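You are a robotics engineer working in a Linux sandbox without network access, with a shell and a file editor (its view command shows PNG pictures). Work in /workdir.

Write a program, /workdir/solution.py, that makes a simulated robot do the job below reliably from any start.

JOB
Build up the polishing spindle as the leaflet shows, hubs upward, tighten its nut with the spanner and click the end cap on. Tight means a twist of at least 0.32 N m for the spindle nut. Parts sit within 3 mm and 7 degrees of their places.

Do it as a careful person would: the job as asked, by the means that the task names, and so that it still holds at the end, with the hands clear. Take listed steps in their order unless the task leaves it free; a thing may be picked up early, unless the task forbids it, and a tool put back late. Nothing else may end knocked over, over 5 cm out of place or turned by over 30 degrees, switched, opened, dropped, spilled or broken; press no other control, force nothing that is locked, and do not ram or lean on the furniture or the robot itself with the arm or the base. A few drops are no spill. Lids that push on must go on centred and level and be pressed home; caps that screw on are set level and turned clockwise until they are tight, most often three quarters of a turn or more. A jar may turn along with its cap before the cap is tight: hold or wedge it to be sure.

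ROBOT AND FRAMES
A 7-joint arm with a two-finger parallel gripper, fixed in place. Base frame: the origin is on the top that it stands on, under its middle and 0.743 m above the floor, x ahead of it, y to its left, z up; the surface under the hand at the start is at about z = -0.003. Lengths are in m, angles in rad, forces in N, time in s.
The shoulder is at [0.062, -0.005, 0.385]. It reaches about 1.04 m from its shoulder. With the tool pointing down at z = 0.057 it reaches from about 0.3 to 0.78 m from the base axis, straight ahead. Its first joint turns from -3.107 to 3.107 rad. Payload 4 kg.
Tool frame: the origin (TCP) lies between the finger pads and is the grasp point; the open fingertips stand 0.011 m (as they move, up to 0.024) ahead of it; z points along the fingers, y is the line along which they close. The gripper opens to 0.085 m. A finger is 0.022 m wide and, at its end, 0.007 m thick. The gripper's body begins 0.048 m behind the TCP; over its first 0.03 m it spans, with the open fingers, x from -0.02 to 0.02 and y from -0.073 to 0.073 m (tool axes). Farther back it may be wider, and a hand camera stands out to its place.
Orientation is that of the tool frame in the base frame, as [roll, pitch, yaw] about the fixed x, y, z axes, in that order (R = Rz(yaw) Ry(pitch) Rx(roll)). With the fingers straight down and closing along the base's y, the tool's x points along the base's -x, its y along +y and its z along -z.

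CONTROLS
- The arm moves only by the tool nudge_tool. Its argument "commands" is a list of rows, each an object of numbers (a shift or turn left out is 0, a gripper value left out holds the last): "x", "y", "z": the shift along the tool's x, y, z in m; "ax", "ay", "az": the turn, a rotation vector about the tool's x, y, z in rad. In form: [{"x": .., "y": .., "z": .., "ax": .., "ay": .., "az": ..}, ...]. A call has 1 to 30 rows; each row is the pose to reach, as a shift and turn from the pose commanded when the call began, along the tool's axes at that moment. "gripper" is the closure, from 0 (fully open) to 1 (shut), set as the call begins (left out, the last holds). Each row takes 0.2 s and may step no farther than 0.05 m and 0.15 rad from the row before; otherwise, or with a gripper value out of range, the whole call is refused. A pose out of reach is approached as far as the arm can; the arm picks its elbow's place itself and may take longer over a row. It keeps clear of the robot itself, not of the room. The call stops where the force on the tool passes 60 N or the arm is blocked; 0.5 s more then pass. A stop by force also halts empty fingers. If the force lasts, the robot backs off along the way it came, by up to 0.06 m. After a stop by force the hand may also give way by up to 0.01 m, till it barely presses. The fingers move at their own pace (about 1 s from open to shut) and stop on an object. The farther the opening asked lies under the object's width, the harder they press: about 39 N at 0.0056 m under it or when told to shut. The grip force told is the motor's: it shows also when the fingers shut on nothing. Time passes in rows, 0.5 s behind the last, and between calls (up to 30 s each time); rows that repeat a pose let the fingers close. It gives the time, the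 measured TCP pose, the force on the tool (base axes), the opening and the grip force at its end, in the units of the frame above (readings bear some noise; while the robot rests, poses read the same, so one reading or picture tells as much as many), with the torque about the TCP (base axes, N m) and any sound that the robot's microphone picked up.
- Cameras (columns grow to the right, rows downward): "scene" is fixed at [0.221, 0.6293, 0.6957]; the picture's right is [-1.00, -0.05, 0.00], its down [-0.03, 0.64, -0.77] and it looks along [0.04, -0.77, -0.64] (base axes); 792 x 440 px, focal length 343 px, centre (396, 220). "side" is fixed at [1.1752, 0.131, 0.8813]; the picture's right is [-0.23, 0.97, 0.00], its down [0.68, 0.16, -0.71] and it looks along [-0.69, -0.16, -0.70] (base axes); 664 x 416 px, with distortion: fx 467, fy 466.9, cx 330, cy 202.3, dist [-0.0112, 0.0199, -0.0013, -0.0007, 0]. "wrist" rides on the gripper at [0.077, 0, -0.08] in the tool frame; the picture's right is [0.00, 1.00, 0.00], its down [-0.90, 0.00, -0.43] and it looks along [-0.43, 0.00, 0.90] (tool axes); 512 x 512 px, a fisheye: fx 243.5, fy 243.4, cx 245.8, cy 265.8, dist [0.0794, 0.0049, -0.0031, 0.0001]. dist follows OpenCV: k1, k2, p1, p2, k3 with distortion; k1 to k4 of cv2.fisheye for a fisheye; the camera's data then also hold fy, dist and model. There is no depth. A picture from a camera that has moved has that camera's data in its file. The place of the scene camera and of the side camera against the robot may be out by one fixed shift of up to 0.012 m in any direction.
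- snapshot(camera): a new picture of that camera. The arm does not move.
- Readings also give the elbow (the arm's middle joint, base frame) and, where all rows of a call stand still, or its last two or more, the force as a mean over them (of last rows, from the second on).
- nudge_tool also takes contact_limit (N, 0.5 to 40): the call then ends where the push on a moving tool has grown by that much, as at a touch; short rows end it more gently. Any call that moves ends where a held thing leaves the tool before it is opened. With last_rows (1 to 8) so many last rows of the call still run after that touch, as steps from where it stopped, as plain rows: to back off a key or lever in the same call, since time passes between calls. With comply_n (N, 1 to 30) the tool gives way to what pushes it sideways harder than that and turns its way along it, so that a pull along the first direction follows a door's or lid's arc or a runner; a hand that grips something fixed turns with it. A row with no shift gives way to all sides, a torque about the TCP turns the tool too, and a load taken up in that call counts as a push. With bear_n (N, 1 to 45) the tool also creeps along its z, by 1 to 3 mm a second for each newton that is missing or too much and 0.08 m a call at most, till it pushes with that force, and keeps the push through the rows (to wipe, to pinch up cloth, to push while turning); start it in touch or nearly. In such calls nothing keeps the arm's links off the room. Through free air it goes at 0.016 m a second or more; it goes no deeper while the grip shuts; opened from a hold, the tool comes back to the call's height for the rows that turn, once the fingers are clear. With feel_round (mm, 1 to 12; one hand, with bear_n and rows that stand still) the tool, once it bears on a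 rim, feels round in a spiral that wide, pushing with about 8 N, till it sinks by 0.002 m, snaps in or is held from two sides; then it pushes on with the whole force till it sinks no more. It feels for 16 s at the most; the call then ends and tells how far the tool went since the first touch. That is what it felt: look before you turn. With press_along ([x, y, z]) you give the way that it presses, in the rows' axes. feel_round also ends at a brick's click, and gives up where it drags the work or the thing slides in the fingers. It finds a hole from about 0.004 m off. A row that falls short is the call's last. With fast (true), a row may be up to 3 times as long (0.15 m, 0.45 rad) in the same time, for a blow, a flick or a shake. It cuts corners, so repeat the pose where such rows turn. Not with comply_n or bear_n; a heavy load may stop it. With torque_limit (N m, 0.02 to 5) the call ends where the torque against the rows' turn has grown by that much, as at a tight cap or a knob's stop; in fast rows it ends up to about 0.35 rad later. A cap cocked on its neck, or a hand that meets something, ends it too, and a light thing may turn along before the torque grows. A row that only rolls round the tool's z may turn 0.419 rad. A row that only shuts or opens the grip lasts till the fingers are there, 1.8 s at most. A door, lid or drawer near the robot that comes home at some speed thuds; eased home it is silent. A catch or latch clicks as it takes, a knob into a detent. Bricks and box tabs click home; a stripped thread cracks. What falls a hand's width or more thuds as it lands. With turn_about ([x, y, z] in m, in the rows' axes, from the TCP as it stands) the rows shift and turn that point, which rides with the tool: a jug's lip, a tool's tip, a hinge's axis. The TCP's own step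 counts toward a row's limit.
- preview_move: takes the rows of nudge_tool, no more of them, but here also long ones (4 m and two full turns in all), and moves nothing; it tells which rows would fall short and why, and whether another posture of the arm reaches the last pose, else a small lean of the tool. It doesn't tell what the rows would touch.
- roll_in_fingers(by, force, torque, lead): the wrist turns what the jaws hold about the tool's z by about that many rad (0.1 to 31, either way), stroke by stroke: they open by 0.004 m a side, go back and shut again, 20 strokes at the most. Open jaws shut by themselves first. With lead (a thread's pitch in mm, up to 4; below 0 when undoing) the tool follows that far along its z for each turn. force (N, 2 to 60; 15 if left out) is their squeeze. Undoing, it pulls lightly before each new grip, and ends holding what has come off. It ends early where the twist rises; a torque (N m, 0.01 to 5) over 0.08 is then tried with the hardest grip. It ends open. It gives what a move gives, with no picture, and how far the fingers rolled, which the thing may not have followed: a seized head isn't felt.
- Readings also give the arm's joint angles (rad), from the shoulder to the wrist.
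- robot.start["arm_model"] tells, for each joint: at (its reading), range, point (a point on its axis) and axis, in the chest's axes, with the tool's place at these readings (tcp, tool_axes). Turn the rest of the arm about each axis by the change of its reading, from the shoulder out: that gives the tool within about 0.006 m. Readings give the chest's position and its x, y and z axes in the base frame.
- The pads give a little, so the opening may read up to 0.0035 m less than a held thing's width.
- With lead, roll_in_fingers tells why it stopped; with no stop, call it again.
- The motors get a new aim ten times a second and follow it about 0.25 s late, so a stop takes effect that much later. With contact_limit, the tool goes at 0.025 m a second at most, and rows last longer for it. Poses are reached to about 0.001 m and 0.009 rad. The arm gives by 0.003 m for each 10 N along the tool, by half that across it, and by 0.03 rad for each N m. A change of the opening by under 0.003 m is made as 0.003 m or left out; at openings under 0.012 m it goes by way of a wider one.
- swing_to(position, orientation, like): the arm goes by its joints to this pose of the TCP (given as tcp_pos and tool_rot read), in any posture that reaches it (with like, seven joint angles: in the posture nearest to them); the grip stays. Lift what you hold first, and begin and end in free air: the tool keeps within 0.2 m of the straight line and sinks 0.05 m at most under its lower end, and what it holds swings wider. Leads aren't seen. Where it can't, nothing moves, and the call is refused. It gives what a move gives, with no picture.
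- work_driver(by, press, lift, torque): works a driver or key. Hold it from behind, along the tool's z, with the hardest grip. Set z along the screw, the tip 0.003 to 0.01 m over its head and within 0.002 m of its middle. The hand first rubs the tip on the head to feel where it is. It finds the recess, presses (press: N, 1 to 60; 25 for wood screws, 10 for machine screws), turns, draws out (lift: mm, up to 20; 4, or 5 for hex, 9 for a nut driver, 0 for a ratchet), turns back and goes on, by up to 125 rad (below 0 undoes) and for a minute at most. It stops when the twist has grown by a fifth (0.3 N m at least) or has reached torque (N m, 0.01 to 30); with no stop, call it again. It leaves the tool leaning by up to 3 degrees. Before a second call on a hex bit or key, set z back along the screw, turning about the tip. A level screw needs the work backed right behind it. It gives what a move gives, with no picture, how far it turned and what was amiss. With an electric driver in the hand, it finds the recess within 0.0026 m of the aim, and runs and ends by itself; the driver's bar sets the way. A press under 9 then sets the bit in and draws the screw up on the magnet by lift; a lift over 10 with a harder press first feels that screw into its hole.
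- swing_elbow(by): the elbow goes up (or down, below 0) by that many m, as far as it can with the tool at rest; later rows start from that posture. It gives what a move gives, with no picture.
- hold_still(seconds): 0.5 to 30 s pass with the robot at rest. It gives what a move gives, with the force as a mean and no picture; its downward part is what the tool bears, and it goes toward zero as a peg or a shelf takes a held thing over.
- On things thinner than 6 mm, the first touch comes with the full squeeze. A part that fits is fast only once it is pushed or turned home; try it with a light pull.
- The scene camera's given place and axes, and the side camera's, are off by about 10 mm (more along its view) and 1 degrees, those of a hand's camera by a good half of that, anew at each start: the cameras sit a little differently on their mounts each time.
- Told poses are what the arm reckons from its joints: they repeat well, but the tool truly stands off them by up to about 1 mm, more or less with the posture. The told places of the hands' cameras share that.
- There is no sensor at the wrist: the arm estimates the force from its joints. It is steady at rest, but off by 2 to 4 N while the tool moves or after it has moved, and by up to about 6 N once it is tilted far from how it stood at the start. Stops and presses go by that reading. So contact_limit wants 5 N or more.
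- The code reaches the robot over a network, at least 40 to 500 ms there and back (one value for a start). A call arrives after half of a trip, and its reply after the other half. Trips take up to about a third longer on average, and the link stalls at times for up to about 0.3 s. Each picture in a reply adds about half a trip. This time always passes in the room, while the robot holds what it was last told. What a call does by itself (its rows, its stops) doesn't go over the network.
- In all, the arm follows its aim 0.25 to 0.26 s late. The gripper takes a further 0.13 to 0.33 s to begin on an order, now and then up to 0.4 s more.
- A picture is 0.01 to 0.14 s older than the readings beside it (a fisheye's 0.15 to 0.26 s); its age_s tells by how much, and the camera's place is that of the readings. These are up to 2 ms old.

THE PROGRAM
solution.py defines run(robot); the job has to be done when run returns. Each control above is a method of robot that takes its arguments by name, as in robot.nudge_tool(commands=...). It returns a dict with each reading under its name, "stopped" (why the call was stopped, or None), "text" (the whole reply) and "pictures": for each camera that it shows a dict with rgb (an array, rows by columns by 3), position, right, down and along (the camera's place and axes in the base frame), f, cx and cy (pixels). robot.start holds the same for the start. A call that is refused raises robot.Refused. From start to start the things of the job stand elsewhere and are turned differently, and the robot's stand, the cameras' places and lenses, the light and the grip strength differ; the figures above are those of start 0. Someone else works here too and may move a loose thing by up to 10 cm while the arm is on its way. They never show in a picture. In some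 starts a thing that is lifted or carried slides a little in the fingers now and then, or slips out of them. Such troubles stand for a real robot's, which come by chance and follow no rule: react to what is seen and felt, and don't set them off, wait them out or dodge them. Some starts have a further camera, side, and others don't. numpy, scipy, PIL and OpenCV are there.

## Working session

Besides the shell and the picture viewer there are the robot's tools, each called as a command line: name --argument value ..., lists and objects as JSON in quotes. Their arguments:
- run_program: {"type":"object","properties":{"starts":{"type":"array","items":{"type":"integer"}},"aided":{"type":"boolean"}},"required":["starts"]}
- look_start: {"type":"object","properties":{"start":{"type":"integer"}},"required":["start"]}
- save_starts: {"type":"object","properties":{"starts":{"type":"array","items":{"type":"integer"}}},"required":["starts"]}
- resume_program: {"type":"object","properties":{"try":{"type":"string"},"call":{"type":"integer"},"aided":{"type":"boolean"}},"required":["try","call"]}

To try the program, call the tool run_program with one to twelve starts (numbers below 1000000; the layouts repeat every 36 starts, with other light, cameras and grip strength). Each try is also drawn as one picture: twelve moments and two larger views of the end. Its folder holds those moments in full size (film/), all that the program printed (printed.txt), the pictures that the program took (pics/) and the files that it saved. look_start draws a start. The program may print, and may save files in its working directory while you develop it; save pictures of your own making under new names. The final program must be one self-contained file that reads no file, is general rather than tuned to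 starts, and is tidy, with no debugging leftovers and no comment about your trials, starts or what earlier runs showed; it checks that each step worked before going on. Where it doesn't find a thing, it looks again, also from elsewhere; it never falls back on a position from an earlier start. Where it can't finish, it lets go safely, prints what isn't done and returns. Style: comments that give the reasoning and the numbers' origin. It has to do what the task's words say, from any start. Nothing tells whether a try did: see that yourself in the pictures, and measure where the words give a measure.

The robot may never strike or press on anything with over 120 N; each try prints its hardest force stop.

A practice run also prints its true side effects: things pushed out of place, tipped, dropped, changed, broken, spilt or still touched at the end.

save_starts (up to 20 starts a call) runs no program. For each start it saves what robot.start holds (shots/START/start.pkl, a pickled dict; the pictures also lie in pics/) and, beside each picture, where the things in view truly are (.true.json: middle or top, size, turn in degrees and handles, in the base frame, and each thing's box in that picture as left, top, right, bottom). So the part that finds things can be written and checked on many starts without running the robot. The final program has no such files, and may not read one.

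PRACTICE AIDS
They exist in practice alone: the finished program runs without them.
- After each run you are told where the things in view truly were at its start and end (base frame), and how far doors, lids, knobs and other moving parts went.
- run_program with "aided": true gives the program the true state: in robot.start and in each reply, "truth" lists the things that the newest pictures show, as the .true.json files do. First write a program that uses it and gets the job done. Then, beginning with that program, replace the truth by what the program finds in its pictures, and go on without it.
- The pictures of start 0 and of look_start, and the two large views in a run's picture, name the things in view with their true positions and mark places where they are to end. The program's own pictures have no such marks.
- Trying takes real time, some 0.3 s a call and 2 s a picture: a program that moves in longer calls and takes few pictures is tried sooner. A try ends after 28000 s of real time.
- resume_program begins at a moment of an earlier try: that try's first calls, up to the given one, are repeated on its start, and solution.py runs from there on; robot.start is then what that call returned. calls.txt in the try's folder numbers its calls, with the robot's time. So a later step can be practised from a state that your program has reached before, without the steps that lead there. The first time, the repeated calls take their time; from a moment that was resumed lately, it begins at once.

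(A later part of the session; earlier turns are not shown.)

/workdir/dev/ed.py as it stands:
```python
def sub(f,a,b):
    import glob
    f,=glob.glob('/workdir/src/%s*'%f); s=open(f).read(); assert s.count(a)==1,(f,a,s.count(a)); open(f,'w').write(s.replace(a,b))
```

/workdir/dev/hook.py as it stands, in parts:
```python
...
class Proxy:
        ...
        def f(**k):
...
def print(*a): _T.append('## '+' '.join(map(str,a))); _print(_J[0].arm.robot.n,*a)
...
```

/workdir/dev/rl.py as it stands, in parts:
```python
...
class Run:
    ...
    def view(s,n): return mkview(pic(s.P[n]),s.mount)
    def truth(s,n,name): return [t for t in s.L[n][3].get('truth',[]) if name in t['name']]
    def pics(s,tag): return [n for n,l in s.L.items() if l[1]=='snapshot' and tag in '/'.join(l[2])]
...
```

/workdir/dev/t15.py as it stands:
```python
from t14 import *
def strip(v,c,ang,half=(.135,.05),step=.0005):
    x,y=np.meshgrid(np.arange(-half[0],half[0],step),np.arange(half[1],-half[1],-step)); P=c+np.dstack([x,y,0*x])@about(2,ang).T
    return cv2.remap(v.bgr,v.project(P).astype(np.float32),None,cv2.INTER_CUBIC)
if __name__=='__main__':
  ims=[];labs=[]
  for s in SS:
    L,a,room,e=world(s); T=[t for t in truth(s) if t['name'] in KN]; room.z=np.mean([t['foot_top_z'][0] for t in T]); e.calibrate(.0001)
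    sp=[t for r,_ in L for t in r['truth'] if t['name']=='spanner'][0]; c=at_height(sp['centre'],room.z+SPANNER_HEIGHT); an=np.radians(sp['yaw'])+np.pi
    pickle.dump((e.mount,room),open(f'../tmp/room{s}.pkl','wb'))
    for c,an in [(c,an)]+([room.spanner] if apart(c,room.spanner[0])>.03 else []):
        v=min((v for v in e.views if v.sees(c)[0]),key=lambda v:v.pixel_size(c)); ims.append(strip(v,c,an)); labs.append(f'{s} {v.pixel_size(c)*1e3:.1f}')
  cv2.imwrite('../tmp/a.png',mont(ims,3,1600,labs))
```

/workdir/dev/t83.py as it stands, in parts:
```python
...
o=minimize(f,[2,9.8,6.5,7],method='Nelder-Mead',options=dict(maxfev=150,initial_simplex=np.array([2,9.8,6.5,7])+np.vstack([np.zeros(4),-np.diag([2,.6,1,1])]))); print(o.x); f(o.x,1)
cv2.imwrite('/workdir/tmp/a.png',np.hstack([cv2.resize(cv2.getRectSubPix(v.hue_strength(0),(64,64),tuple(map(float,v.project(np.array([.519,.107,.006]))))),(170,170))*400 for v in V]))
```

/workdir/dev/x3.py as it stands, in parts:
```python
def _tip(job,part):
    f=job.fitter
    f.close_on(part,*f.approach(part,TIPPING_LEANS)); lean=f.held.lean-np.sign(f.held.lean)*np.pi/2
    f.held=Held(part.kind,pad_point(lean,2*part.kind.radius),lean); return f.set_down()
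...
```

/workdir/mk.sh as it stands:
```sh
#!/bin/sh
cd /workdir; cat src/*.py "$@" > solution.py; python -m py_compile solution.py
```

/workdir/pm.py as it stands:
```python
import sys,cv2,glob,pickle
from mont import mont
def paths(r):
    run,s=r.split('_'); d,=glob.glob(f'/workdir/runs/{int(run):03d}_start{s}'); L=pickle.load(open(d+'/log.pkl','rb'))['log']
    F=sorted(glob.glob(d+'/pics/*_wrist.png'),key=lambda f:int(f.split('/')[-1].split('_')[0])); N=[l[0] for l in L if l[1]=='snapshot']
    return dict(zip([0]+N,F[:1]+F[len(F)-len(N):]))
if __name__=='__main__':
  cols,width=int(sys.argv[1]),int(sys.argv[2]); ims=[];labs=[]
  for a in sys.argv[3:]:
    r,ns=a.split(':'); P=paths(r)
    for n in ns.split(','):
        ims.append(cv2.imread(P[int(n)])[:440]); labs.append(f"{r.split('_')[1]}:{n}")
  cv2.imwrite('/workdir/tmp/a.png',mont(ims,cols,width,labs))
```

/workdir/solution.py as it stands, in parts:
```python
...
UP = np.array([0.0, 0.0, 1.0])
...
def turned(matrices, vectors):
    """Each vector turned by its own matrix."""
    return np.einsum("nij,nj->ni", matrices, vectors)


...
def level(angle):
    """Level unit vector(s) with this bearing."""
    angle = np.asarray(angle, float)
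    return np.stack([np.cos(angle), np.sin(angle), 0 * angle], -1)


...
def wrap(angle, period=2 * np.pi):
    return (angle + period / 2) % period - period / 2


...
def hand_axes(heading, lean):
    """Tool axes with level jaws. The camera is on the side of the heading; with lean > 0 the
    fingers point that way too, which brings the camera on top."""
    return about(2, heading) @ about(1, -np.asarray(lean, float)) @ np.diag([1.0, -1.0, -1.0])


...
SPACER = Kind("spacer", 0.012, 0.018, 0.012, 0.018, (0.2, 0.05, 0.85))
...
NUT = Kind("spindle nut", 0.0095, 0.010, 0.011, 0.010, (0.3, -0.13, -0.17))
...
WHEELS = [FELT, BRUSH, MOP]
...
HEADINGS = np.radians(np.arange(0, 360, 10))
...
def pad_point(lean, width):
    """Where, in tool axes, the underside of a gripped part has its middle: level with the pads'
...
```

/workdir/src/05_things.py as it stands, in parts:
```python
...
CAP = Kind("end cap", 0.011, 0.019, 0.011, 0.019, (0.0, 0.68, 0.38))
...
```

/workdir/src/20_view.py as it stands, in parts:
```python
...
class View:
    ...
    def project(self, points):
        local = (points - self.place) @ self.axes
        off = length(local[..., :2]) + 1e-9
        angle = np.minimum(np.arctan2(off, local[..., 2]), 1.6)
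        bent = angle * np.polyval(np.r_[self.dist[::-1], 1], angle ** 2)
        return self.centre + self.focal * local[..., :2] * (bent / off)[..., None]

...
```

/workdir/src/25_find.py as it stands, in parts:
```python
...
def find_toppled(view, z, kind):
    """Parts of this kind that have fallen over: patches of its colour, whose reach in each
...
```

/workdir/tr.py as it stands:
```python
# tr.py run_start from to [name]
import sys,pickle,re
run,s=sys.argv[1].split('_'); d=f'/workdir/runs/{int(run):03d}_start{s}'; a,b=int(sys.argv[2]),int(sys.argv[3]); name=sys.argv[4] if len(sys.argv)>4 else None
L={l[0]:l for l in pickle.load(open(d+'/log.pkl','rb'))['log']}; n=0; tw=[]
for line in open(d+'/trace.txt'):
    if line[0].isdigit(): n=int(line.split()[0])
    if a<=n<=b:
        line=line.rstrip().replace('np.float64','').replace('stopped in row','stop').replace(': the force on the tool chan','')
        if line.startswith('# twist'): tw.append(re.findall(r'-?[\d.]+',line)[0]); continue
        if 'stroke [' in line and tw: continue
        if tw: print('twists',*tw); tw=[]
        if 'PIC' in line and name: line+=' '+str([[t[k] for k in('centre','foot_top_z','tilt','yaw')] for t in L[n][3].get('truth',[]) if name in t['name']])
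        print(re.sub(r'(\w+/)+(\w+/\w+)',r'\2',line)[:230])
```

resume_program --try "042_start115" --call 49 --aided true

```text
start 115: the program ran to its end; ended at 822 s after 367 calls; force stops 0; side effects: none; picture: runs/046_start115/film.png
truly, at the start (base frame, m): shaft collar middle [0.525, -0.059, 0.0], turned -7.0 degrees; flange middle [0.337, -0.217, -0.002], turned -63.0 degrees; felt wheel middle [0.762, -0.466, 0.008], turned -171.0 degrees; flange middle [0.427, 0.061, -0.002], turned 131.0 degrees; spacer middle [0.578, -0.278, 0.003], turned -26.0 degrees; flange middle [0.841, -0.377, -0.002], turned 179.0 degrees; brush wheel middle [0.514, -0.367, 0.008], turned 32.0 degrees; flange middle [0.376, 0.151, -0.002], turned 96.0 degrees; spacer middle [0.228, -0.018, 0.003], turned -145.0 degrees; flange middle [0.639, -0.155, -0.002], turned -41.0 degrees; mop wheel middle [0.283, -0.126, 0.008], turned 46.0 degrees; flange middle [0.377, -0.056, -0.002], turned -132.0 degrees; thrust washer middle [0.332, 0.08, -0.002], turned -10.0 degrees; spindle nut middle [0.333, 0.018, -0.001], turned 32.0 degrees; end cap middle [0.376, -0.271, 0.003], turned -36.0 degrees
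truly, at the end (base frame, m): shaft collar middle [0.525, -0.059, 0.0], turned -7.0 degrees; flange middle [0.337, -0.217, -0.002], turned -63.0 degrees; felt wheel middle [0.762, -0.466, 0.008], turned -171.0 degrees; flange middle [0.427, 0.061, -0.002], turned 131.0 degrees; spacer middle [0.642, -0.278, 0.003], turned -16.0 degrees; flange middle [0.841, -0.377, -0.002], turned 179.0 degrees; brush wheel middle [0.514, -0.367, 0.008], turned 32.0 degrees; flange middle [0.376, 0.151, -0.002], turned 96.0 degrees; spacer middle [0.117, -0.328, 0.003], turned -154.0 degrees; flange middle [0.639, -0.155, -0.002], turned -41.0 degrees; mop wheel middle [0.283, -0.126, 0.008], turned 46.0 degrees; flange middle [0.377, -0.056, -0.002], turned -132.0 degrees; thrust washer middle [0.332, 0.08, -0.002], turned -10.0 degrees; spindle nut middle [0.333, 0.018, -0.001], turned 32.0 degrees; end cap middle [0.217, -0.378, 0.003], turned 100.0 degrees; leaflet middle [0.482, -0.633, 0.126], turned 127.0 degrees
26 end cap 1 true tilt 90 [(1, 0.7)]
74   in the end tilt 0
107 harness the fingers did not get hold of the end cap
134 harness no end cap is seen standing on the bench
207 end cap 2 true tilt 0 [(0, 0.77)]
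226   in the end tilt 0
250 spacer 1 true tilt 90 [(0, 0.65), (1, 0.7)]
296   in the end tilt 0
319 spacer 1 true tilt 90 [(0, 0.6), (1, 0.7)]
365   in the end tilt 0
```

```bash
cd /workdir; python tr.py 46_115 88 134 | cut -c1-140; cd dev; python - <<'E'
from rl import *
r=Run('46_115'); T=[]
for n in r.pics(''):
    if 85<n<230:
        for t in r.truth(n,'end cap'):
            v=r.view(n); print(n,t['centre'],t['tilt'],t['yaw'],[(f.toppled,round(np.degrees(f.angle))) for f in find_toppled(v,r.z,CAP)])
            if 'look' in r.L[n][2] or 'close_on' in r.L[n][2]:
                im=cv2.getRectSubPix(np.asarray(pic(r.P[n])['rgb']),(80,80),tuple(map(float,v.project(np.array(t['centre']))))); im=cv2.resize(im,(170,170),interpolation=cv2.INTER_CUBIC); cv2.putText(im,str(n),(2,14),0,.5,(255,255,255)); T.append(im)
cv2.imwrite('/workdir/tmp/a.png',np.hstack(T[:8])[...,::-1])
E
```

```text
88 PIC carry/picture
# carry end cap off[-7.2 0.0 29.8] err[-3.9 -1.5 0.4] tilt 90
89 321 set_down/lead [310.0 -344.8 16.1] F[0 1 3] o21.6 stop 16
90 322 let_go/jaws [310.0 -344.9 16.0] F[0 0 2] o33.5
91 323 back_off/shift [358.0 -327.1 48.2] F[-1 2 0] o33.5
92 325 look/jaws [357.9 -327.9 48.2] F[0 2 1] o84.8
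93 329 swing/swing_toward [336.8 -313.7 68.3] F[1 1 -0] o84.8
95 PIC look/picture
96 333 approach/jaws [336.8 -313.8 68.2] F[1 1 -0] o32.4
97 336 swing/swing_toward [300.8 -338.0 100.4] F[1 -1 -1] o32.4
98 341 swing/swing_toward [265.4 -361.5 72.1] F[2 1 -2] o32.4
99 342 _tip/close_on [278.6 -356.5 34.7] F[1 0 -1] o32.4
100 343 _tip/close_on [284.0 -355.1 31.0] F[1 -1 -1] o32.4
101 345 _tip/close_on [283.6 -355.5 18.8] F[0 -0 -1] o32.4 stop 9g
102 346 _tip/close_on [284.3 -354.4 19.7] F[1 -0 -1] o32.4
103 347 close_on/jaws [284.3 -354.5 19.7] F[1 -0 -1] o11.6
104 348 close_on/jaws [284.3 -354.4 19.6] F[1 -0 -1] o32.4
105 350 _tip/close_on [265.6 -361.1 71.9] F[1 0 -3] o32.7
107 PIC close_on/picture
## harness the fingers did not get hold of the end cap
108 353 look/jaws [265.8 -361.0 71.4] F[2 0 -3] o84.8
109 357 swing/swing_toward [309.2 -333.8 99.9] F[-0 1 -0] o84.8
110 360 swing/swing_toward [353.0 -305.7 69.0] F[0 0 -0] o84.8
112 PIC look/picture
113 364 approach/jaws [352.9 -305.9 68.9] F[0 0 -0] o33.2
114 367 swing/swing_toward [324.7 -332.1 99.6] F[1 1 -0] o33.2
115 370 swing/swing_toward [297.6 -356.6 74.6] F[2 1 -1] o33.2
116 371 stand_up/close_on [306.0 -350.8 37.2] F[1 0 -1] o33.2
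117 372 stand_up/close_on [310.1 -346.4 32.4] F[-0 0 -2] o33.2
118 374 stand_up/close_on [309.8 -347.7 19.2] F[0 0 1] o33.2 stop 8g
119 375 stand_up/close_on [309.6 -346.2 20.8] F[0 0 -1] o33.2
120 377 close_on/jaws [309.5 -346.0 20.7] F[0 0 -1] o21.9
121 378 stand_up/close_on [297.1 -356.3 75.9] F[0 0 -2] o21.9
122 382 swing/swing_toward [298.1 -354.2 100.1] F[2 0 -2] o21.9
123 388 swing/swing_toward [301.4 -350.1 180.1] F[-1 -0 1] o21.9
124 390 swing/swing_toward [302.7 -347.7 55.2] F[1 -0 1] o21.9
125 391 set_down/carry [301.6 -348.6 56.7] F[1 0 -0] o21.9
127 PIC carry/picture
# carry end cap off[-12.2 0.0 22.0] err[4.7 1.3 -0.7] tilt 90
128 396 set_down/lead [301.7 -347.8 16.0] F[0 1 2] o21.9 stop 16
129 398 let_go/jaws [301.7 -347.8 15.9] F[0 1 1] o34.0
130 399 back_off/shift [350.0 -331.0 48.5] F[-0 1 1] o34.0
131 401 look/jaws [349.6 -331.1 48.2] F[-0 1 1] o85.3
132 405 swing/swing_toward [337.1 -313.5 68.6] F[0 -0 -2] o85.3
134 PIC look/picture
## harness no end cap is seen standing on the bench
88 [0.286, -0.354, 0.05] 90 110.0 []
95 [0.308, -0.346, 0.003] 180 155.0 [(2, 0)]
107 [0.315, -0.344, 0.003] 180 162.0 []
112 [0.315, -0.344, 0.003] 180 162.0 [(2, 0)]
127 [0.286, -0.354, 0.051] 90 110.0 []
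134 [0.252, -0.363, 0.005] 90 92.0 [(1, 3)]
137 [0.252, -0.363, 0.005] 90 92.0 [(1, 3)]
151 [0.297, -0.352, 0.042] 2 69.0 []
160 [0.297, -0.351, 0.003] 0 69.0 []
174 [0.323, -0.351, 0.049] 90 100.0 []
182 [0.324, -0.344, 0.005] 90 100.0 [(1, 186)]
198 [0.212, -0.377, 0.038] 39 101.0 []
207 [0.214, -0.386, 0.003] 0 99.0 []
211 [0.214, -0.386, 0.003] 0 99.0 []
221 [0.217, -0.378, 0.043] 0 99.0 []
226 [0.217, -0.378, 0.003] 0 100.0 []
```

View /workdir/tmp/a.png

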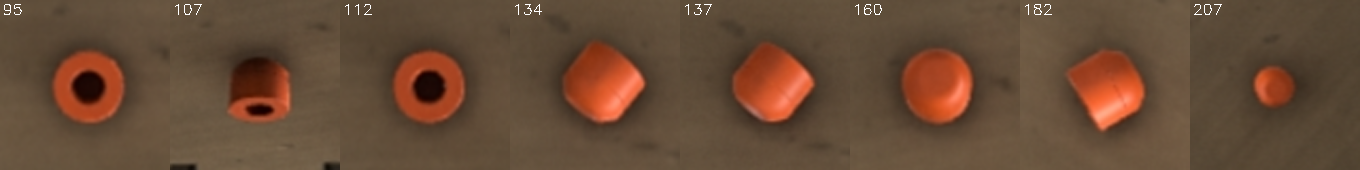

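```bash
cd /workdir/dev; python - <<'E'
from ed import sub
sub('60','''        kind, turns = part.kind, HEADINGS
        if part.toppled == 1:       # the fingers slant toward its foot, of which a spacer has two
            turns = np.radians([170, 180, 190] + [-10, 0, 10] * (kind is SPACER))
        turns, leans = (a.ravel() for a in np.meshgrid(turns, leans))
        R = hand_axes(part.angle + turns + np.pi * (leans < 0), leans)
        floor, cost = part.place + (kind.rim_height if kind in WHEELS else 0) * UP, 0
        if part.toppled == 1:       # the foot is to be flush with the pads' foremost corner
            floor, cost = floor - 0.006 * level(part.angle + turns), 12 * np.abs(wrap(turns, np.pi))
        elif kind is NUT:           # it is best held by its flats
            cost = 12 * np.abs(wrap(turns + np.pi / 2, np.pi / 3))
        p = floor - turned(R, pad_point(leans, 2 * kind.radius))
''','''        kind, turns = part.kind, HEADINGS
        askew = wrap(turns + np.pi / 2, np.pi / 3) * (kind is NUT)      # a nut is best held by its flats
        if part.toppled == 1:       # the fingers slant toward its foot, of which a spacer has two
            turns = np.radians([170, 180, 190] + [-10, 0, 10] * (kind is SPACER))
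            askew = wrap(turns, np.pi)
        cost = np.tile(12 * np.abs(askew), len(leans))
        slants, leans = (a.ravel() for a in np.meshgrid(part.angle + turns, leans))
        R = hand_axes(slants + np.pi * (leans < 0), leans)
        floor = part.place + (kind.rim_height if kind in WHEELS else 0) * UP
        if part.toppled:            # the side that it will rest on is to be flush with the pads' foremost corner
            floor = floor - 0.006 * level(slants)
        p = floor - turned(R, pad_point(leans, 2 * kind.radius))
''')
E
cd ..; ./mk.sh dev/hook.py; python -m pyflakes solution.py 2>&1 | head -5
```

```text
python3.13: No module named pyflakes
```

run_program --starts '[114,125,147,157,159,160,162,165,168,169,171,172]' --aided true

```text
start 114: the program ran to its end; ended at 1119 s after 534 calls; force stops 0; side effects: none; picture: runs/047_start114/film.png
truly, at the start (base frame, m): shaft collar middle [0.699, -0.236, 0.003], turned 4.0 degrees; flange middle [0.678, 0.069, 0.002], turned 148.0 degrees; felt wheel middle [0.891, -0.281, 0.011], turned -41.0 degrees; flange middle [0.633, -0.015, 0.002], turned 74.0 degrees; spacer middle [0.669, -0.147, 0.006], turned 43.0 degrees; flange middle [0.714, -0.072, 0.002], turned 3.0 degrees; brush wheel middle [0.545, -0.188, 0.011], turned 30.0 degrees; flange middle [0.455, 0.25, 0.002], turned 113.0 degrees; spacer middle [0.235, 0.137, 0.006], turned -98.0 degrees; flange middle [0.392, 0.094, 0.002], turned -79.0 degrees; mop wheel middle [0.301, 0.008, 0.011], turned -63.0 degrees; flange middle [0.314, 0.171, 0.002], turned -129.0 degrees; thrust washer middle [0.478, 0.163, 0.001], turned 86.0 degrees; spindle nut middle [0.343, 0.232, 0.002], turned 116.0 degrees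; end cap middle [0.558, 0.14, 0.007], turned 46.0 degrees; leaflet middle [0.407, -0.359, 0.13], turned 149.0 degrees
truly, at the end (base frame, m): shaft collar middle [0.499, -0.012, 0.033], turned -4.0 degrees; flange middle [0.5, -0.011, 0.081], turned 105.0 degrees; felt wheel middle [0.499, -0.011, 0.062], turned -93.0 degrees; flange middle [0.499, -0.011, 0.108], turned 62.0 degrees; spacer middle [0.499, -0.011, 0.094], turned 26.0 degrees; flange middle [0.499, -0.011, 0.044], turned -27.0 degrees; brush wheel middle [0.499, -0.011, 0.126], turned 28.0 degrees; flange middle [0.5, -0.011, 0.145], turned 92.0 degrees; spacer middle [0.499, -0.011, 0.158], turned -178.0 degrees; flange middle [0.499, -0.011, 0.172], turned -102.0 degrees; mop wheel middle [0.499, -0.011, 0.19], turned -43.0 degrees; flange middle [0.499, -0.011, 0.209], turned -139.0 degrees; thrust washer middle [0.499, -0.011, 0.217], turned 46.0 degrees; spindle nut middle [0.499, -0.011, 0.226], turned -21.0 degrees; end cap middle [0.499, -0.011, 0.246], turned 6.0 degrees; leaflet middle [0.407, -0.359, 0.13], turned 149.0 degrees
534 The spindle is built up.

start 125: the program ran to its end; ended at 1445 s after 685 calls; force stops 0; side effects: none; picture: runs/047_start125/film.png
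truly, at the start (base frame, m): shaft collar middle [0.921, 0.04, -0.003], turned -166.0 degrees; flange middle [0.662, 0.066, -0.004], turned -151.0 degrees; felt wheel middle [0.895, -0.176, 0.005], turned -144.0 degrees; flange middle [0.384, -0.208, -0.004], turned 70.0 degrees; spacer middle [0.782, 0.0, 0.0], turned 120.0 degrees; flange middle [0.76, 0.077, -0.004], turned 16.0 degrees; brush wheel middle [0.647, -0.198, 0.005], turned -4.0 degrees; flange middle [0.515, 0.075, -0.004], turned -75.0 degrees; spacer middle [0.665, -0.022, 0.0], turned 91.0 degrees; flange middle [0.679, -0.084, -0.004], turned 81.0 degrees; mop wheel middle [0.336, 0.023, 0.005], turned 45.0 degrees; flange middle [0.526, -0.241, -0.004], turned -101.0 degrees; thrust washer middle [0.281, -0.181, -0.005], turned 64.0 degrees; spindle nut middle [0.459, -0.049, -0.004], turned -6.0 degrees; end cap middle [0.502, -0.169, 0.001], turned -65.0 degrees
truly, at the end (base frame, m): shaft collar middle [0.533, -0.081, 0.027], turned 135.0 degrees; flange middle [0.534, -0.081, 0.101], turned 153.0 degrees; felt wheel middle [0.533, -0.081, 0.056], turned 173.0 degrees; flange middle [0.533, -0.081, 0.202], turned 74.0 degrees; spacer middle [0.533, -0.081, 0.088], turned 70.0 degrees; flange middle [0.534, -0.081, 0.038], turned -24.0 degrees; brush wheel middle [0.534, -0.08, 0.12], turned 29.0 degrees; flange middle [0.534, -0.081, 0.165], turned -84.0 degrees; spacer middle [0.534, -0.081, 0.152], turned 62.0 degrees; flange middle [0.534, -0.081, 0.075], turned 44.0 degrees; mop wheel middle [0.533, -0.081, 0.184], turned -4.0 degrees; flange middle [0.534, -0.08, 0.138], turned -80.0 degrees; thrust washer middle [0.533, -0.08, 0.211], turned 63.0 degrees; spindle nut middle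 [0.534, -0.081, 0.22], turned 0.0 degrees; end cap middle [0.534, -0.081, 0.239], turned -66.0 degrees
160 Trying to put on the flange (step 7): it slipped out of the fingers.
344 Trying to run the nut down: something lies in the way to the spindle nut.
458 Trying to tighten the nut: row 1 steps farther than a row can; nothing moved.
666 The spindle is built up.

start 147: the program ran to its end; ended at 1108 s after 489 calls; force stops 0; side effects: none; picture: runs/047_start147/film.png
truly, at the start (base frame, m): shaft collar middle [0.376, -0.062, 0.002], turned 160.0 degrees; flange middle [0.402, 0.187, 0.001], turned -75.0 degrees; felt wheel middle [0.254, 0.151, 0.01], turned 22.0 degrees; flange middle [0.681, -0.118, 0.001], turned 47.0 degrees; spacer middle [0.27, -0.041, 0.005], turned 129.0 degrees; flange middle [0.555, -0.03, 0.001], turned 97.0 degrees; brush wheel middle [0.392, 0.061, 0.01], turned 176.0 degrees; flange middle [0.836, 0.028, 0.001], turned 51.0 degrees; spacer middle [0.685, 0.24, 0.005], turned 150.0 degrees; flange middle [0.552, 0.245, 0.001], turned -93.0 degrees; mop wheel middle [0.716, 0.148, 0.01], turned 11.0 degrees; flange middle [0.666, 0.029, 0.001], turned -149.0 degrees; thrust washer middle [0.741, 0.253, 0.0], turned -112.0 degrees; spindle nut middle [0.593, -0.092, 0.001], turned -155.0 degrees; end cap middle [0.626, -0.041, 0.006], turned -76.0 degrees; leaflet middle [0.231, 0.409, 0.129], turned -13.0 degrees
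truly, at the end (base frame, m): shaft collar middle [0.534, 0.095, 0.032], turned 161.0 degrees; flange middle [0.533, 0.095, 0.208], turned -84.0 degrees; felt wheel middle [0.533, 0.095, 0.061], turned -38.0 degrees; flange middle [0.533, 0.094, 0.08], turned 77.0 degrees; spacer middle [0.533, 0.095, 0.157], turned -171.0 degrees; flange middle [0.533, 0.095, 0.171], turned 113.0 degrees; brush wheel middle [0.533, 0.095, 0.125], turned -164.0 degrees; flange middle [0.533, 0.095, 0.043], turned 82.0 degrees; spacer middle [0.533, 0.095, 0.093], turned 91.0 degrees; flange middle [0.533, 0.095, 0.144], turned -150.0 degrees; mop wheel middle [0.533, 0.095, 0.189], turned 31.0 degrees; flange middle [0.533, 0.094, 0.107], turned -119.0 degrees; thrust washer middle [0.533, 0.095, 0.216], turned -91.0 degrees; spindle nut middle [0.533, 0.095, 0.225], turned -111.0 degrees; end cap middle [0.533, 0.095, 0.245], turned -36.0 degrees
337 Trying to run the nut down: the fingers did not get hold of the spindle nut.
489 The spindle is built up.

start 157: the program ran to its end; ended at 1031 s after 457 calls; force stops 0; side effects: none; picture: runs/047_start157/film.png
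truly, at the start (base frame, m): shaft collar middle [0.804, -0.26, -0.003], turned -139.0 degrees; flange middle [0.516, -0.013, -0.004], turned 93.0 degrees; felt wheel middle [0.848, -0.434, 0.005], turned -116.0 degrees; flange middle [0.619, -0.129, -0.004], turned -113.0 degrees; spacer middle [0.62, -0.25, 0.0], turned -169.0 degrees; flange middle [0.587, -0.32, -0.004], turned -15.0 degrees; brush wheel middle [0.635, -0.434, 0.005], turned -145.0 degrees; flange middle [0.501, 0.117, -0.004], turned -66.0 degrees; spacer middle [0.428, -0.261, 0.0], turned 45.0 degrees; flange middle [0.763, -0.186, -0.004], turned -8.0 degrees; mop wheel middle [0.295, -0.116, 0.005], turned -37.0 degrees; flange middle [0.413, 0.026, -0.004], turned -133.0 degrees; thrust washer middle [0.449, 0.163, -0.005], turned -175.0 degrees; spindle nut middle [0.402, -0.142, -0.004], turned -176.0 degrees; end cap middle [0.445, 0.075, 0.001], turned 123.0 degrees
truly, at the end (base frame, m): shaft collar middle [0.529, -0.165, 0.027], turned -161.0 degrees; flange middle [0.529, -0.164, 0.165], turned 95.0 degrees; felt wheel middle [0.529, -0.164, 0.056], turned -157.0 degrees; flange middle [0.529, -0.165, 0.102], turned -112.0 degrees; spacer middle [0.528, -0.164, 0.088], turned -172.0 degrees; flange middle [0.529, -0.164, 0.075], turned -13.0 degrees; brush wheel middle [0.529, -0.164, 0.12], turned -150.0 degrees; flange middle [0.529, -0.164, 0.139], turned -76.0 degrees; spacer middle [0.529, -0.164, 0.152], turned 71.0 degrees; flange middle [0.529, -0.165, 0.038], turned -39.0 degrees; mop wheel middle [0.529, -0.164, 0.184], turned 22.0 degrees; flange middle [0.529, -0.165, 0.202], turned -87.0 degrees; thrust washer middle [0.529, -0.165, 0.211], turned -174.0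 degrees; spindle nut middle [0.529, -0.164, 0.22], turned -141.0 degrees; end cap middle [0.529, -0.164, 0.239], turned 54.0 degrees; leaflet middle [0.431, -0.529, 0.124], turned 121.0 degrees
457 The spindle is built up.

start 159: the program ran to its end; ended at 1039 s after 469 calls; force stops 0; side effects: none; picture: runs/047_start159/film.png
truly, at the start (base frame, m): shaft collar middle [0.589, 0.484, -0.002], turned -34.0 degrees; flange middle [0.719, 0.526, -0.003], turned 78.0 degrees; felt wheel middle [0.712, 0.377, 0.006], turned -14.0 degrees; flange middle [0.175, 0.395, -0.003], turned 54.0 degrees; spacer middle [0.803, 0.28, 0.001], turned -86.0 degrees; flange middle [0.488, 0.469, -0.003], turned 91.0 degrees; brush wheel middle [0.587, 0.187, 0.006], turned 87.0 degrees; flange middle [0.332, 0.258, -0.003], turned -135.0 degrees; spacer middle [0.258, 0.224, 0.001], turned 169.0 degrees; flange middle [0.531, 0.377, -0.003], turned -48.0 degrees; mop wheel middle [0.462, 0.216, 0.006], turned -10.0 degrees; flange middle [0.61, 0.408, -0.003], turned -99.0 degrees; thrust washer middle [0.243, 0.336, -0.004], turned 88.0 degrees; spindle nut middle [0.41, 0.431, -0.003], turned -108.0 degrees; end cap middle [0.243, 0.483, 0.002], turned -58.0 degrees
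truly, at the end (base frame, m): shaft collar middle [0.403, 0.344, 0.028], turned 6.0 degrees; flange middle [0.403, 0.344, 0.039], turned -174.0 degrees; felt wheel middle [0.403, 0.344, 0.057], turned 35.0 degrees; flange middle [0.403, 0.343, 0.166], turned 56.0 degrees; spacer middle [0.403, 0.344, 0.089], turned -85.0 degrees; flange middle [0.403, 0.344, 0.103], turned 71.0 degrees; brush wheel middle [0.403, 0.343, 0.121], turned 106.0 degrees; flange middle [0.403, 0.344, 0.203], turned 3.0 degrees; spacer middle [0.403, 0.344, 0.153], turned -152.0 degrees; flange middle [0.403, 0.344, 0.14], turned -15.0 degrees; mop wheel middle [0.403, 0.344, 0.185], turned -41.0 degrees; flange middle [0.403, 0.344, 0.076], turned -57.0 degrees; thrust washer middle [0.403, 0.344, 0.212], turned 68.0 degrees; spindle nut middle [0.403, 0.344, 0.221], turned -120.0 degrees; end cap middle [0.403, 0.344, 0.24], turned -109.0 degrees; leaflet middle [0.638, -0.024, 0.125], turned 164.0 degrees
469 The spindle is built up.

start 160: the program ran to its end; ended at 1047 s after 455 calls; force stops 3, the hardest at 81 N; side effects: none; picture: runs/047_start160/film.png
truly, at the start (base frame, m): shaft collar middle [0.679, -0.102, 0.006], turned 19.0 degrees; flange middle [0.822, -0.387, 0.004], turned 11.0 degrees; felt wheel middle [0.754, -0.313, 0.014], turned 132.0 degrees; flange middle [0.409, 0.157, 0.004], turned -59.0 degrees; spacer middle [0.651, -0.024, 0.009], turned -73.0 degrees; flange middle [0.571, -0.203, 0.004], turned 41.0 degrees; brush wheel middle [0.612, -0.36, 0.014], turned -7.0 degrees; flange middle [0.424, -0.126, 0.004], turned -123.0 degrees; spacer middle [0.336, 0.254, 0.009], turned 5.0 degrees; flange middle [0.796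, -0.107, 0.004], turned 36.0 degrees; mop wheel middle [0.352, 0.018, 0.014], turned 126.0 degrees; flange middle [0.454, 0.073, 0.004], turned 142.0 degrees; thrust washer middle [0.596, 0.033, 0.004], turned -154.0 degrees; spindle nut middle [0.571, 0.077, 0.005], turned 33.0 degrees; end cap middle [0.317, -0.216, 0.009], turned 144.0 degrees
truly, at the end (base frame, m): shaft collar middle [0.513, -0.068, 0.036], turned -21.0 degrees; flange middle [0.513, -0.068, 0.046], turned 102.0 degrees; felt wheel middle [0.512, -0.068, 0.065], turned -167.0 degrees; flange middle [0.513, -0.068, 0.211], turned -131.0 degrees; spacer middle [0.513, -0.068, 0.097], turned -62.0 degrees; flange middle [0.513, -0.068, 0.11], turned 42.0 degrees; brush wheel middle [0.513, -0.068, 0.129], turned 73.0 degrees; flange middle [0.513, -0.068, 0.174], turned -102.0 degrees; spacer middle [0.513, -0.068, 0.161], turned 5.0 degrees; flange middle [0.513, -0.068, 0.083], turned 77.0 degrees; mop wheel middle [0.513, -0.068, 0.193], turned 117.0 degrees; flange middle [0.513, -0.068, 0.147], turned 92.0 degrees; thrust washer middle [0.513, -0.068, 0.22], turned -173.0 degrees; spindle nut middle [0.513, -0.068, 0.229], turned 0.0 degrees; end cap middle [0.513, -0.068, 0.248], turned 165.0 degrees
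28 One view is left out: the arm did not get there.
29 One view is left out: the arm did not get there.
187 Trying to put on the flange (step 9): the arm did not get there.
447 The spindle is built up.

start 162: the program ran to its end; ended at 1094 s after 468 calls; force stops 0; side effects: none; picture: runs/047_start162/film.png
truly, at the start (base frame, m): shaft collar middle [0.737, 0.209, 0.004], turned 45.0 degrees; flange middle [0.655, 0.172, 0.002], turned -175.0 degrees; felt wheel middle [0.957, 0.271, 0.012], turned -154.0 degrees; flange middle [0.511, 0.339, 0.002], turned -120.0 degrees; spacer middle [0.769, 0.149, 0.007], turned 102.0 degrees; flange middle [0.732, 0.337, 0.002], turned 51.0 degrees; brush wheel middle [0.526, 0.09, 0.012], turned 145.0 degrees; flange middle [0.384, 0.382, 0.002], turned -22.0 degrees; spacer middle [0.38, 0.28, 0.007], turned -8.0 degrees; flange middle [0.695, 0.092, 0.002], turned -26.0 degrees; mop wheel middle [0.361, 0.171, 0.012], turned -26.0 degrees; flange middle [0.612, 0.343, 0.002], turned -71.0 degrees; thrust washer middle [0.301, 0.299, 0.002], turned -21.0 degrees; spindle nut middle [0.214, 0.287, 0.003], turned -15.0 degrees; end cap middle [0.442, 0.355, 0.007], turned -4.0 degrees
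truly, at the end (base frame, m): shaft collar middle [0.536, 0.239, 0.034], turned 32.0 degrees; flange middle [0.536, 0.239, 0.145], turned -146.0 degrees; felt wheel middle [0.536, 0.239, 0.063], turned -120.0 degrees; flange middle [0.536, 0.239, 0.172], turned -141.0 degrees; spacer middle [0.536, 0.239, 0.095], turned 89.0 degrees; flange middle [0.536, 0.239, 0.044], turned 21.0 degrees; brush wheel middle [0.536, 0.239, 0.127], turned 157.0 degrees; flange middle [0.536, 0.239, 0.209], turned -32.0 degrees; spacer middle [0.536, 0.239, 0.158], turned -47.0 degrees; flange middle [0.536, 0.239, 0.108], turned -49.0 degrees; mop wheel middle [0.536, 0.239, 0.19], turned -57.0 degrees; flange middle [0.536, 0.239, 0.081], turned -96.0 degrees; thrust washer middle [0.536, 0.239, 0.217], turned -72.0 degrees; spindle nut middle [0.536, 0.239, 0.227], turned 11.0 degrees; end cap middle [0.536, 0.239, 0.246], turned -24.0 degrees; leaflet middle [0.733, -0.147, 0.13], turned 169.0 degrees
100 Trying to put on the felt wheel (step 4): it slipped out of the fingers.
467 The spindle is built up.

start 165: the program ran to its end; ended at 1017 s after 466 calls; force stops 0; side effects: none; picture: runs/047_start165/film.png
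truly, at the start (base frame, m): shaft collar middle [0.754, 0.215, -0.003], turned 143.0 degrees; flange middle [0.586, 0.44, -0.004], turned -92.0 degrees; felt wheel middle [0.877, 0.346, 0.005], turned -80.0 degrees; flange middle [0.34, 0.291, -0.004], turned 29.0 degrees; spacer middle [0.613, 0.099, 0.0], turned -98.0 degrees; flange middle [0.634, 0.222, -0.004], turned 96.0 degrees; brush wheel middle [0.483, 0.131, 0.005], turned 34.0 degrees; flange middle [0.237, 0.242, -0.004], turned 164.0 degrees; spacer middle [0.442, 0.367, 0.0], turned -140.0 degrees; flange middle [0.675, 0.41, -0.004], turned -118.0 degrees; mop wheel middle [0.328, 0.093, 0.005], turned -3.0 degrees; flange middle [0.504, 0.41, -0.004], turned 86.0 degrees; thrust washer middle [0.309, 0.422, -0.005], turned -39.0 degrees; spindle nut middle [0.408, 0.409, -0.004], turned 120.0 degrees; end cap middle [0.252, 0.41, 0.001], turned 106.0 degrees
truly, at the end (base frame, m): shaft collar middle [0.498, 0.285, 0.027], turned -163.0 degrees; flange middle [0.497, 0.284, 0.075], turned -71.0 degrees; felt wheel middle [0.497, 0.284, 0.056], turned -40.0 degrees; flange middle [0.497, 0.284, 0.166], turned 43.0 degrees; spacer middle [0.497, 0.284, 0.088], turned -81.0 degrees; flange middle [0.498, 0.285, 0.102], turned 138.0 degrees; brush wheel middle [0.498, 0.284, 0.12], turned 51.0 degrees; flange middle [0.498, 0.285, 0.203], turned -156.0 degrees; spacer middle [0.498, 0.284, 0.152], turned -165.0 degrees; flange middle [0.498, 0.284, 0.038], turned -97.0 degrees; mop wheel middle [0.498, 0.284, 0.184], turned 65.0 degrees; flange middle [0.498, 0.284, 0.139], turned 66.0 degrees; thrust washer middle [0.498, 0.284, 0.211], turned -48.0 degrees; spindle nut middle [0.498,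 0.284, 0.22], turned 80.0 degrees; end cap middle [0.498, 0.284, 0.24], turned 77.0 degrees
248 Trying to put on the flange (step 11): it slipped out of the fingers.
466 The spindle is built up.

start 168: the program ran to its end; ended at 1104 s after 477 calls; force stops 0; side effects: none; picture: runs/047_start168/film.png
truly, at the start (base frame, m): shaft collar middle [0.733, -0.37, -0.004], turned -151.0 degrees; flange middle [0.845, -0.187, -0.005], turned 26.0 degrees; felt wheel middle [0.725, -0.241, 0.004], turned 138.0 degrees; flange middle [0.441, 0.197, -0.005], turned 177.0 degrees; spacer middle [0.363, -0.087, -0.001], turned 173.0 degrees; flange middle [0.598, -0.125, -0.005], turned -86.0 degrees; brush wheel middle [0.572, -0.282, 0.004], turned -164.0 degrees; flange middle [0.673, 0.02, -0.005], turned 173.0 degrees; spacer middle [0.338, -0.015, -0.001], turned 155.0 degrees; flange middle [0.596, 0.075, -0.005], turned -65.0 degrees; mop wheel middle [0.44, -0.151, 0.004], turned 123.0 degrees; flange middle [0.266, 0.173, -0.005], turned -52.0 degrees; thrust washer middle [0.483, 0.107, -0.006], turned 169.0 degrees; spindle nut middle [0.551, 0.027, -0.005], turned 66.0 degrees; end cap middle [0.257, 0.067, 0.0], turned -12.0 degrees
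truly, at the end (base frame, m): shaft collar middle [0.456, -0.014, 0.026], turned -177.0 degrees; flange middle [0.456, -0.014, 0.037], turned -13.0 degrees; felt wheel middle [0.456, -0.014, 0.055], turned 128.0 degrees; flange middle [0.456, -0.014, 0.164], turned 147.0 degrees; spacer middle [0.456, -0.014, 0.087], turned 162.0 degrees; flange middle [0.456, -0.014, 0.101], turned -103.0 degrees; brush wheel middle [0.456, -0.014, 0.119], turned -164.0 degrees; flange middle [0.456, -0.014, 0.074], turned 143.0 degrees; spacer middle [0.456, -0.014, 0.151], turned 166.0 degrees; flange middle [0.456, -0.014, 0.138], turned -107.0 degrees; mop wheel middle [0.456, -0.014, 0.183], turned -177.0 degrees; flange middle [0.456, -0.014, 0.201], turned -53.0 degrees; thrust washer middle [0.456, -0.014, 0.21], turned 138.0 degrees; spindle nut middle [0.456, -0.014, 0.219], turned 91.0 degrees; end cap middle [0.456, -0.014, 0.238], turned -114.0 degrees
470 The spindle is built up.

start 169: the program ran to its end; ended at 1180 s after 495 calls; force stops 0; side effects: none; picture: runs/047_start169/film.png
truly, at the start (base frame, m): shaft collar middle [0.65, -0.154, 0.004], turned 37.0 degrees; flange middle [0.584, -0.301, 0.003], turned 174.0 degrees; felt wheel middle [0.773, -0.357, 0.012], turned -35.0 degrees; flange middle [0.418, 0.072, 0.003], turned 134.0 degrees; spacer middle [0.48, 0.117, 0.007], turned 62.0 degrees; flange middle [0.693, -0.058, 0.003], turned 57.0 degrees; brush wheel middle [0.465, -0.155, 0.012], turned 1.0 degrees; flange middle [0.637, 0.059, 0.003], turned 168.0 degrees; spacer middle [0.579, -0.006, 0.007], turned -51.0 degrees; flange middle [0.8, -0.157, 0.003], turned -158.0 degrees; mop wheel middle [0.287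, -0.004, 0.012], turned -8.0 degrees; flange middle [0.373, 0.376, 0.003], turned 135.0 degrees; thrust washer middle [0.395, 0.262, 0.002], turned 89.0 degrees; spindle nut middle [0.474, 0.172, 0.003], turned -140.0 degrees; end cap middle [0.411, 0.192, 0.008], turned -38.0 degrees; leaflet middle [0.326, -0.38, 0.131], turned 135.0 degrees
truly, at the end (base frame, m): shaft collar middle [0.472, -0.016, 0.034], turned 1.0 degrees; flange middle [0.471, -0.017, 0.109], turned -171.0 degrees; felt wheel middle [0.471, -0.017, 0.063], turned -118.0 degrees; flange middle [0.471, -0.016, 0.21], turned 104.0 degrees; spacer middle [0.471, -0.016, 0.159], turned 32.0 degrees; flange middle [0.471, -0.016, 0.082], turned 34.0 degrees; brush wheel middle [0.471, -0.017, 0.127], turned -8.0 degrees; flange middle [0.471, -0.016, 0.146], turned 175.0 degrees; spacer middle [0.471, -0.016, 0.095], turned -60.0 degrees; flange middle [0.471, -0.016, 0.045], turned 162.0 degrees; mop wheel middle [0.471, -0.016, 0.191], turned 26.0 degrees; flange middle [0.471, -0.017, 0.173], turned 105.0 degrees; thrust washer middle [0.471, -0.016, 0.218], turned 68.0 degrees; spindle nut middle [0.471, -0.016, 0.227], turned -140.0 degrees; end cap middle [0.471, -0.016, 0.247], turned -38.0 degrees; leaflet middle [0.326, -0.38, 0.131], turned 135.0 degrees
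97 Trying to put on the felt wheel (step 4): it slipped out of the fingers.
173 Trying to put on the flange (step 7): it slipped out of the fingers.
495 The spindle is built up.

start 171: the program ran to its end; ended at 1137 s after 459 calls; force stops 0; side effects: none; picture: runs/047_start171/film.png
truly, at the start (base frame, m): shaft collar middle [0.857, -0.327, 0.003], turned 126.0 degrees; flange middle [0.748, -0.163, 0.002], turned 0.0 degrees; felt wheel middle [0.719, -0.495, 0.011], turned -46.0 degrees; flange middle [0.357, 0.013, 0.002], turned 91.0 degrees; spacer middle [0.495, -0.285, 0.006], turned 121.0 degrees; flange middle [0.817, -0.244, 0.002], turned 167.0 degrees; brush wheel middle [0.609, -0.339, 0.011], turned 105.0 degrees; flange middle [0.443, -0.025, 0.002], turned 111.0 degrees; spacer middle [0.584, -0.097, 0.006], turned -117.0 degrees; flange middle [0.706, -0.27, 0.002], turned 36.0 degrees; mop wheel middle [0.354, -0.214, 0.011], turned 175.0 degrees; flange middle [0.544, -0.001, 0.002], turned -104.0 degrees; thrust washer middle [0.39, 0.084, 0.001], turned 25.0 degrees; spindle nut middle [0.662, -0.098, 0.002], turned 0.0 degrees; end cap middle [0.371, 0.231, 0.007], turned 56.0 degrees
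truly, at the end (base frame, m): shaft collar middle [0.534, -0.185, 0.033], turned -179.0 degrees; flange middle [0.534, -0.185, 0.081], turned 17.0 degrees; felt wheel middle [0.535, -0.185, 0.062], turned 24.0 degrees; flange middle [0.535, -0.185, 0.208], turned 41.0 degrees; spacer middle [0.534, -0.185, 0.158], turned 151.0 degrees; flange middle [0.534, -0.185, 0.044], turned -157.0 degrees; brush wheel middle [0.534, -0.185, 0.126], turned 95.0 degrees; flange middle [0.535, -0.185, 0.171], turned 64.0 degrees; spacer middle [0.535, -0.185, 0.094], turned -136.0 degrees; flange middle [0.535, -0.185, 0.107], turned -2.0 degrees; mop wheel middle [0.534, -0.185, 0.19], turned 175.0 degrees; flange middle [0.534, -0.185, 0.144], turned -117.0 degrees; thrust washer middle [0.535, -0.185, 0.217], turned -42.0 degrees; spindle nut middle [0.534, -0.185, 0.226], turned 0.0 degrees; end cap middle [0.534, -0.185, 0.245], turned 56.0 degrees; leaflet middle [0.354, -0.55, 0.13], turned 138.0 degrees
457 The spindle is built up.

start 172: the program ran to its end; ended at 1038 s after 452 calls; force stops 0; side effects: none; picture: runs/047_start172/film.png
truly, at the start (base frame, m): shaft collar middle [0.656, -0.158, 0.003], turned 93.0 degrees; flange middle [0.547, 0.013, 0.002], turned -21.0 degrees; felt wheel middle [0.653, -0.417, 0.011], turned -103.0 degrees; flange middle [0.592, -0.095, 0.002], turned 17.0 degrees; spacer middle [0.836, -0.271, 0.006], turned 125.0 degrees; flange middle [0.688, -0.243, 0.002], turned -58.0 degrees; brush wheel middle [0.535, -0.265, 0.011], turned -154.0 degrees; flange middle [0.453, 0.152, 0.002], turned 39.0 degrees; spacer middle [0.367, -0.1, 0.006], turned 172.0 degrees; flange middle [0.422, 0.022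, 0.002], turned 32.0 degrees; mop wheel middle [0.287, -0.019, 0.011], turned -131.0 degrees; flange middle [0.326, -0.193, 0.002], turned 116.0 degrees; thrust washer middle [0.482, 0.072, 0.001], turned 45.0 degrees; spindle nut middle [0.401, 0.084, 0.002], turned 150.0 degrees; end cap middle [0.419, -0.215, 0.007], turned -130.0 degrees
truly, at the end (base frame, m): shaft collar middle [0.468, -0.091, 0.033], turned 116.0 degrees; flange middle [0.468, -0.091, 0.107], turned -45.0 degrees; felt wheel middle [0.469, -0.091, 0.062], turned -44.0 degrees; flange middle [0.468, -0.091, 0.081], turned 7.0 degrees; spacer middle [0.468, -0.091, 0.094], turned 74.0 degrees; flange middle [0.469, -0.09, 0.044], turned -20.0 degrees; brush wheel middle [0.468, -0.091, 0.126], turned -155.0 degrees; flange middle [0.468, -0.091, 0.144], turned 21.0 degrees; spacer middle [0.469, -0.091, 0.158], turned 172.0 degrees; flange middle [0.468, -0.091, 0.171], turned -28.0 degrees; mop wheel middle [0.468, -0.091, 0.19], turned -101.0 degrees; flange middle [0.468, -0.091, 0.208], turned 130.0 degrees; thrust washer middle [0.468, -0.091, 0.217], turned 7.0 degrees; spindle nut middle [0.468, -0.091, 0.226], turned -170.0 degrees; end cap middle [0.468, -0.091, 0.245], turned -113.0 degrees
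450 The spindle is built up.
```

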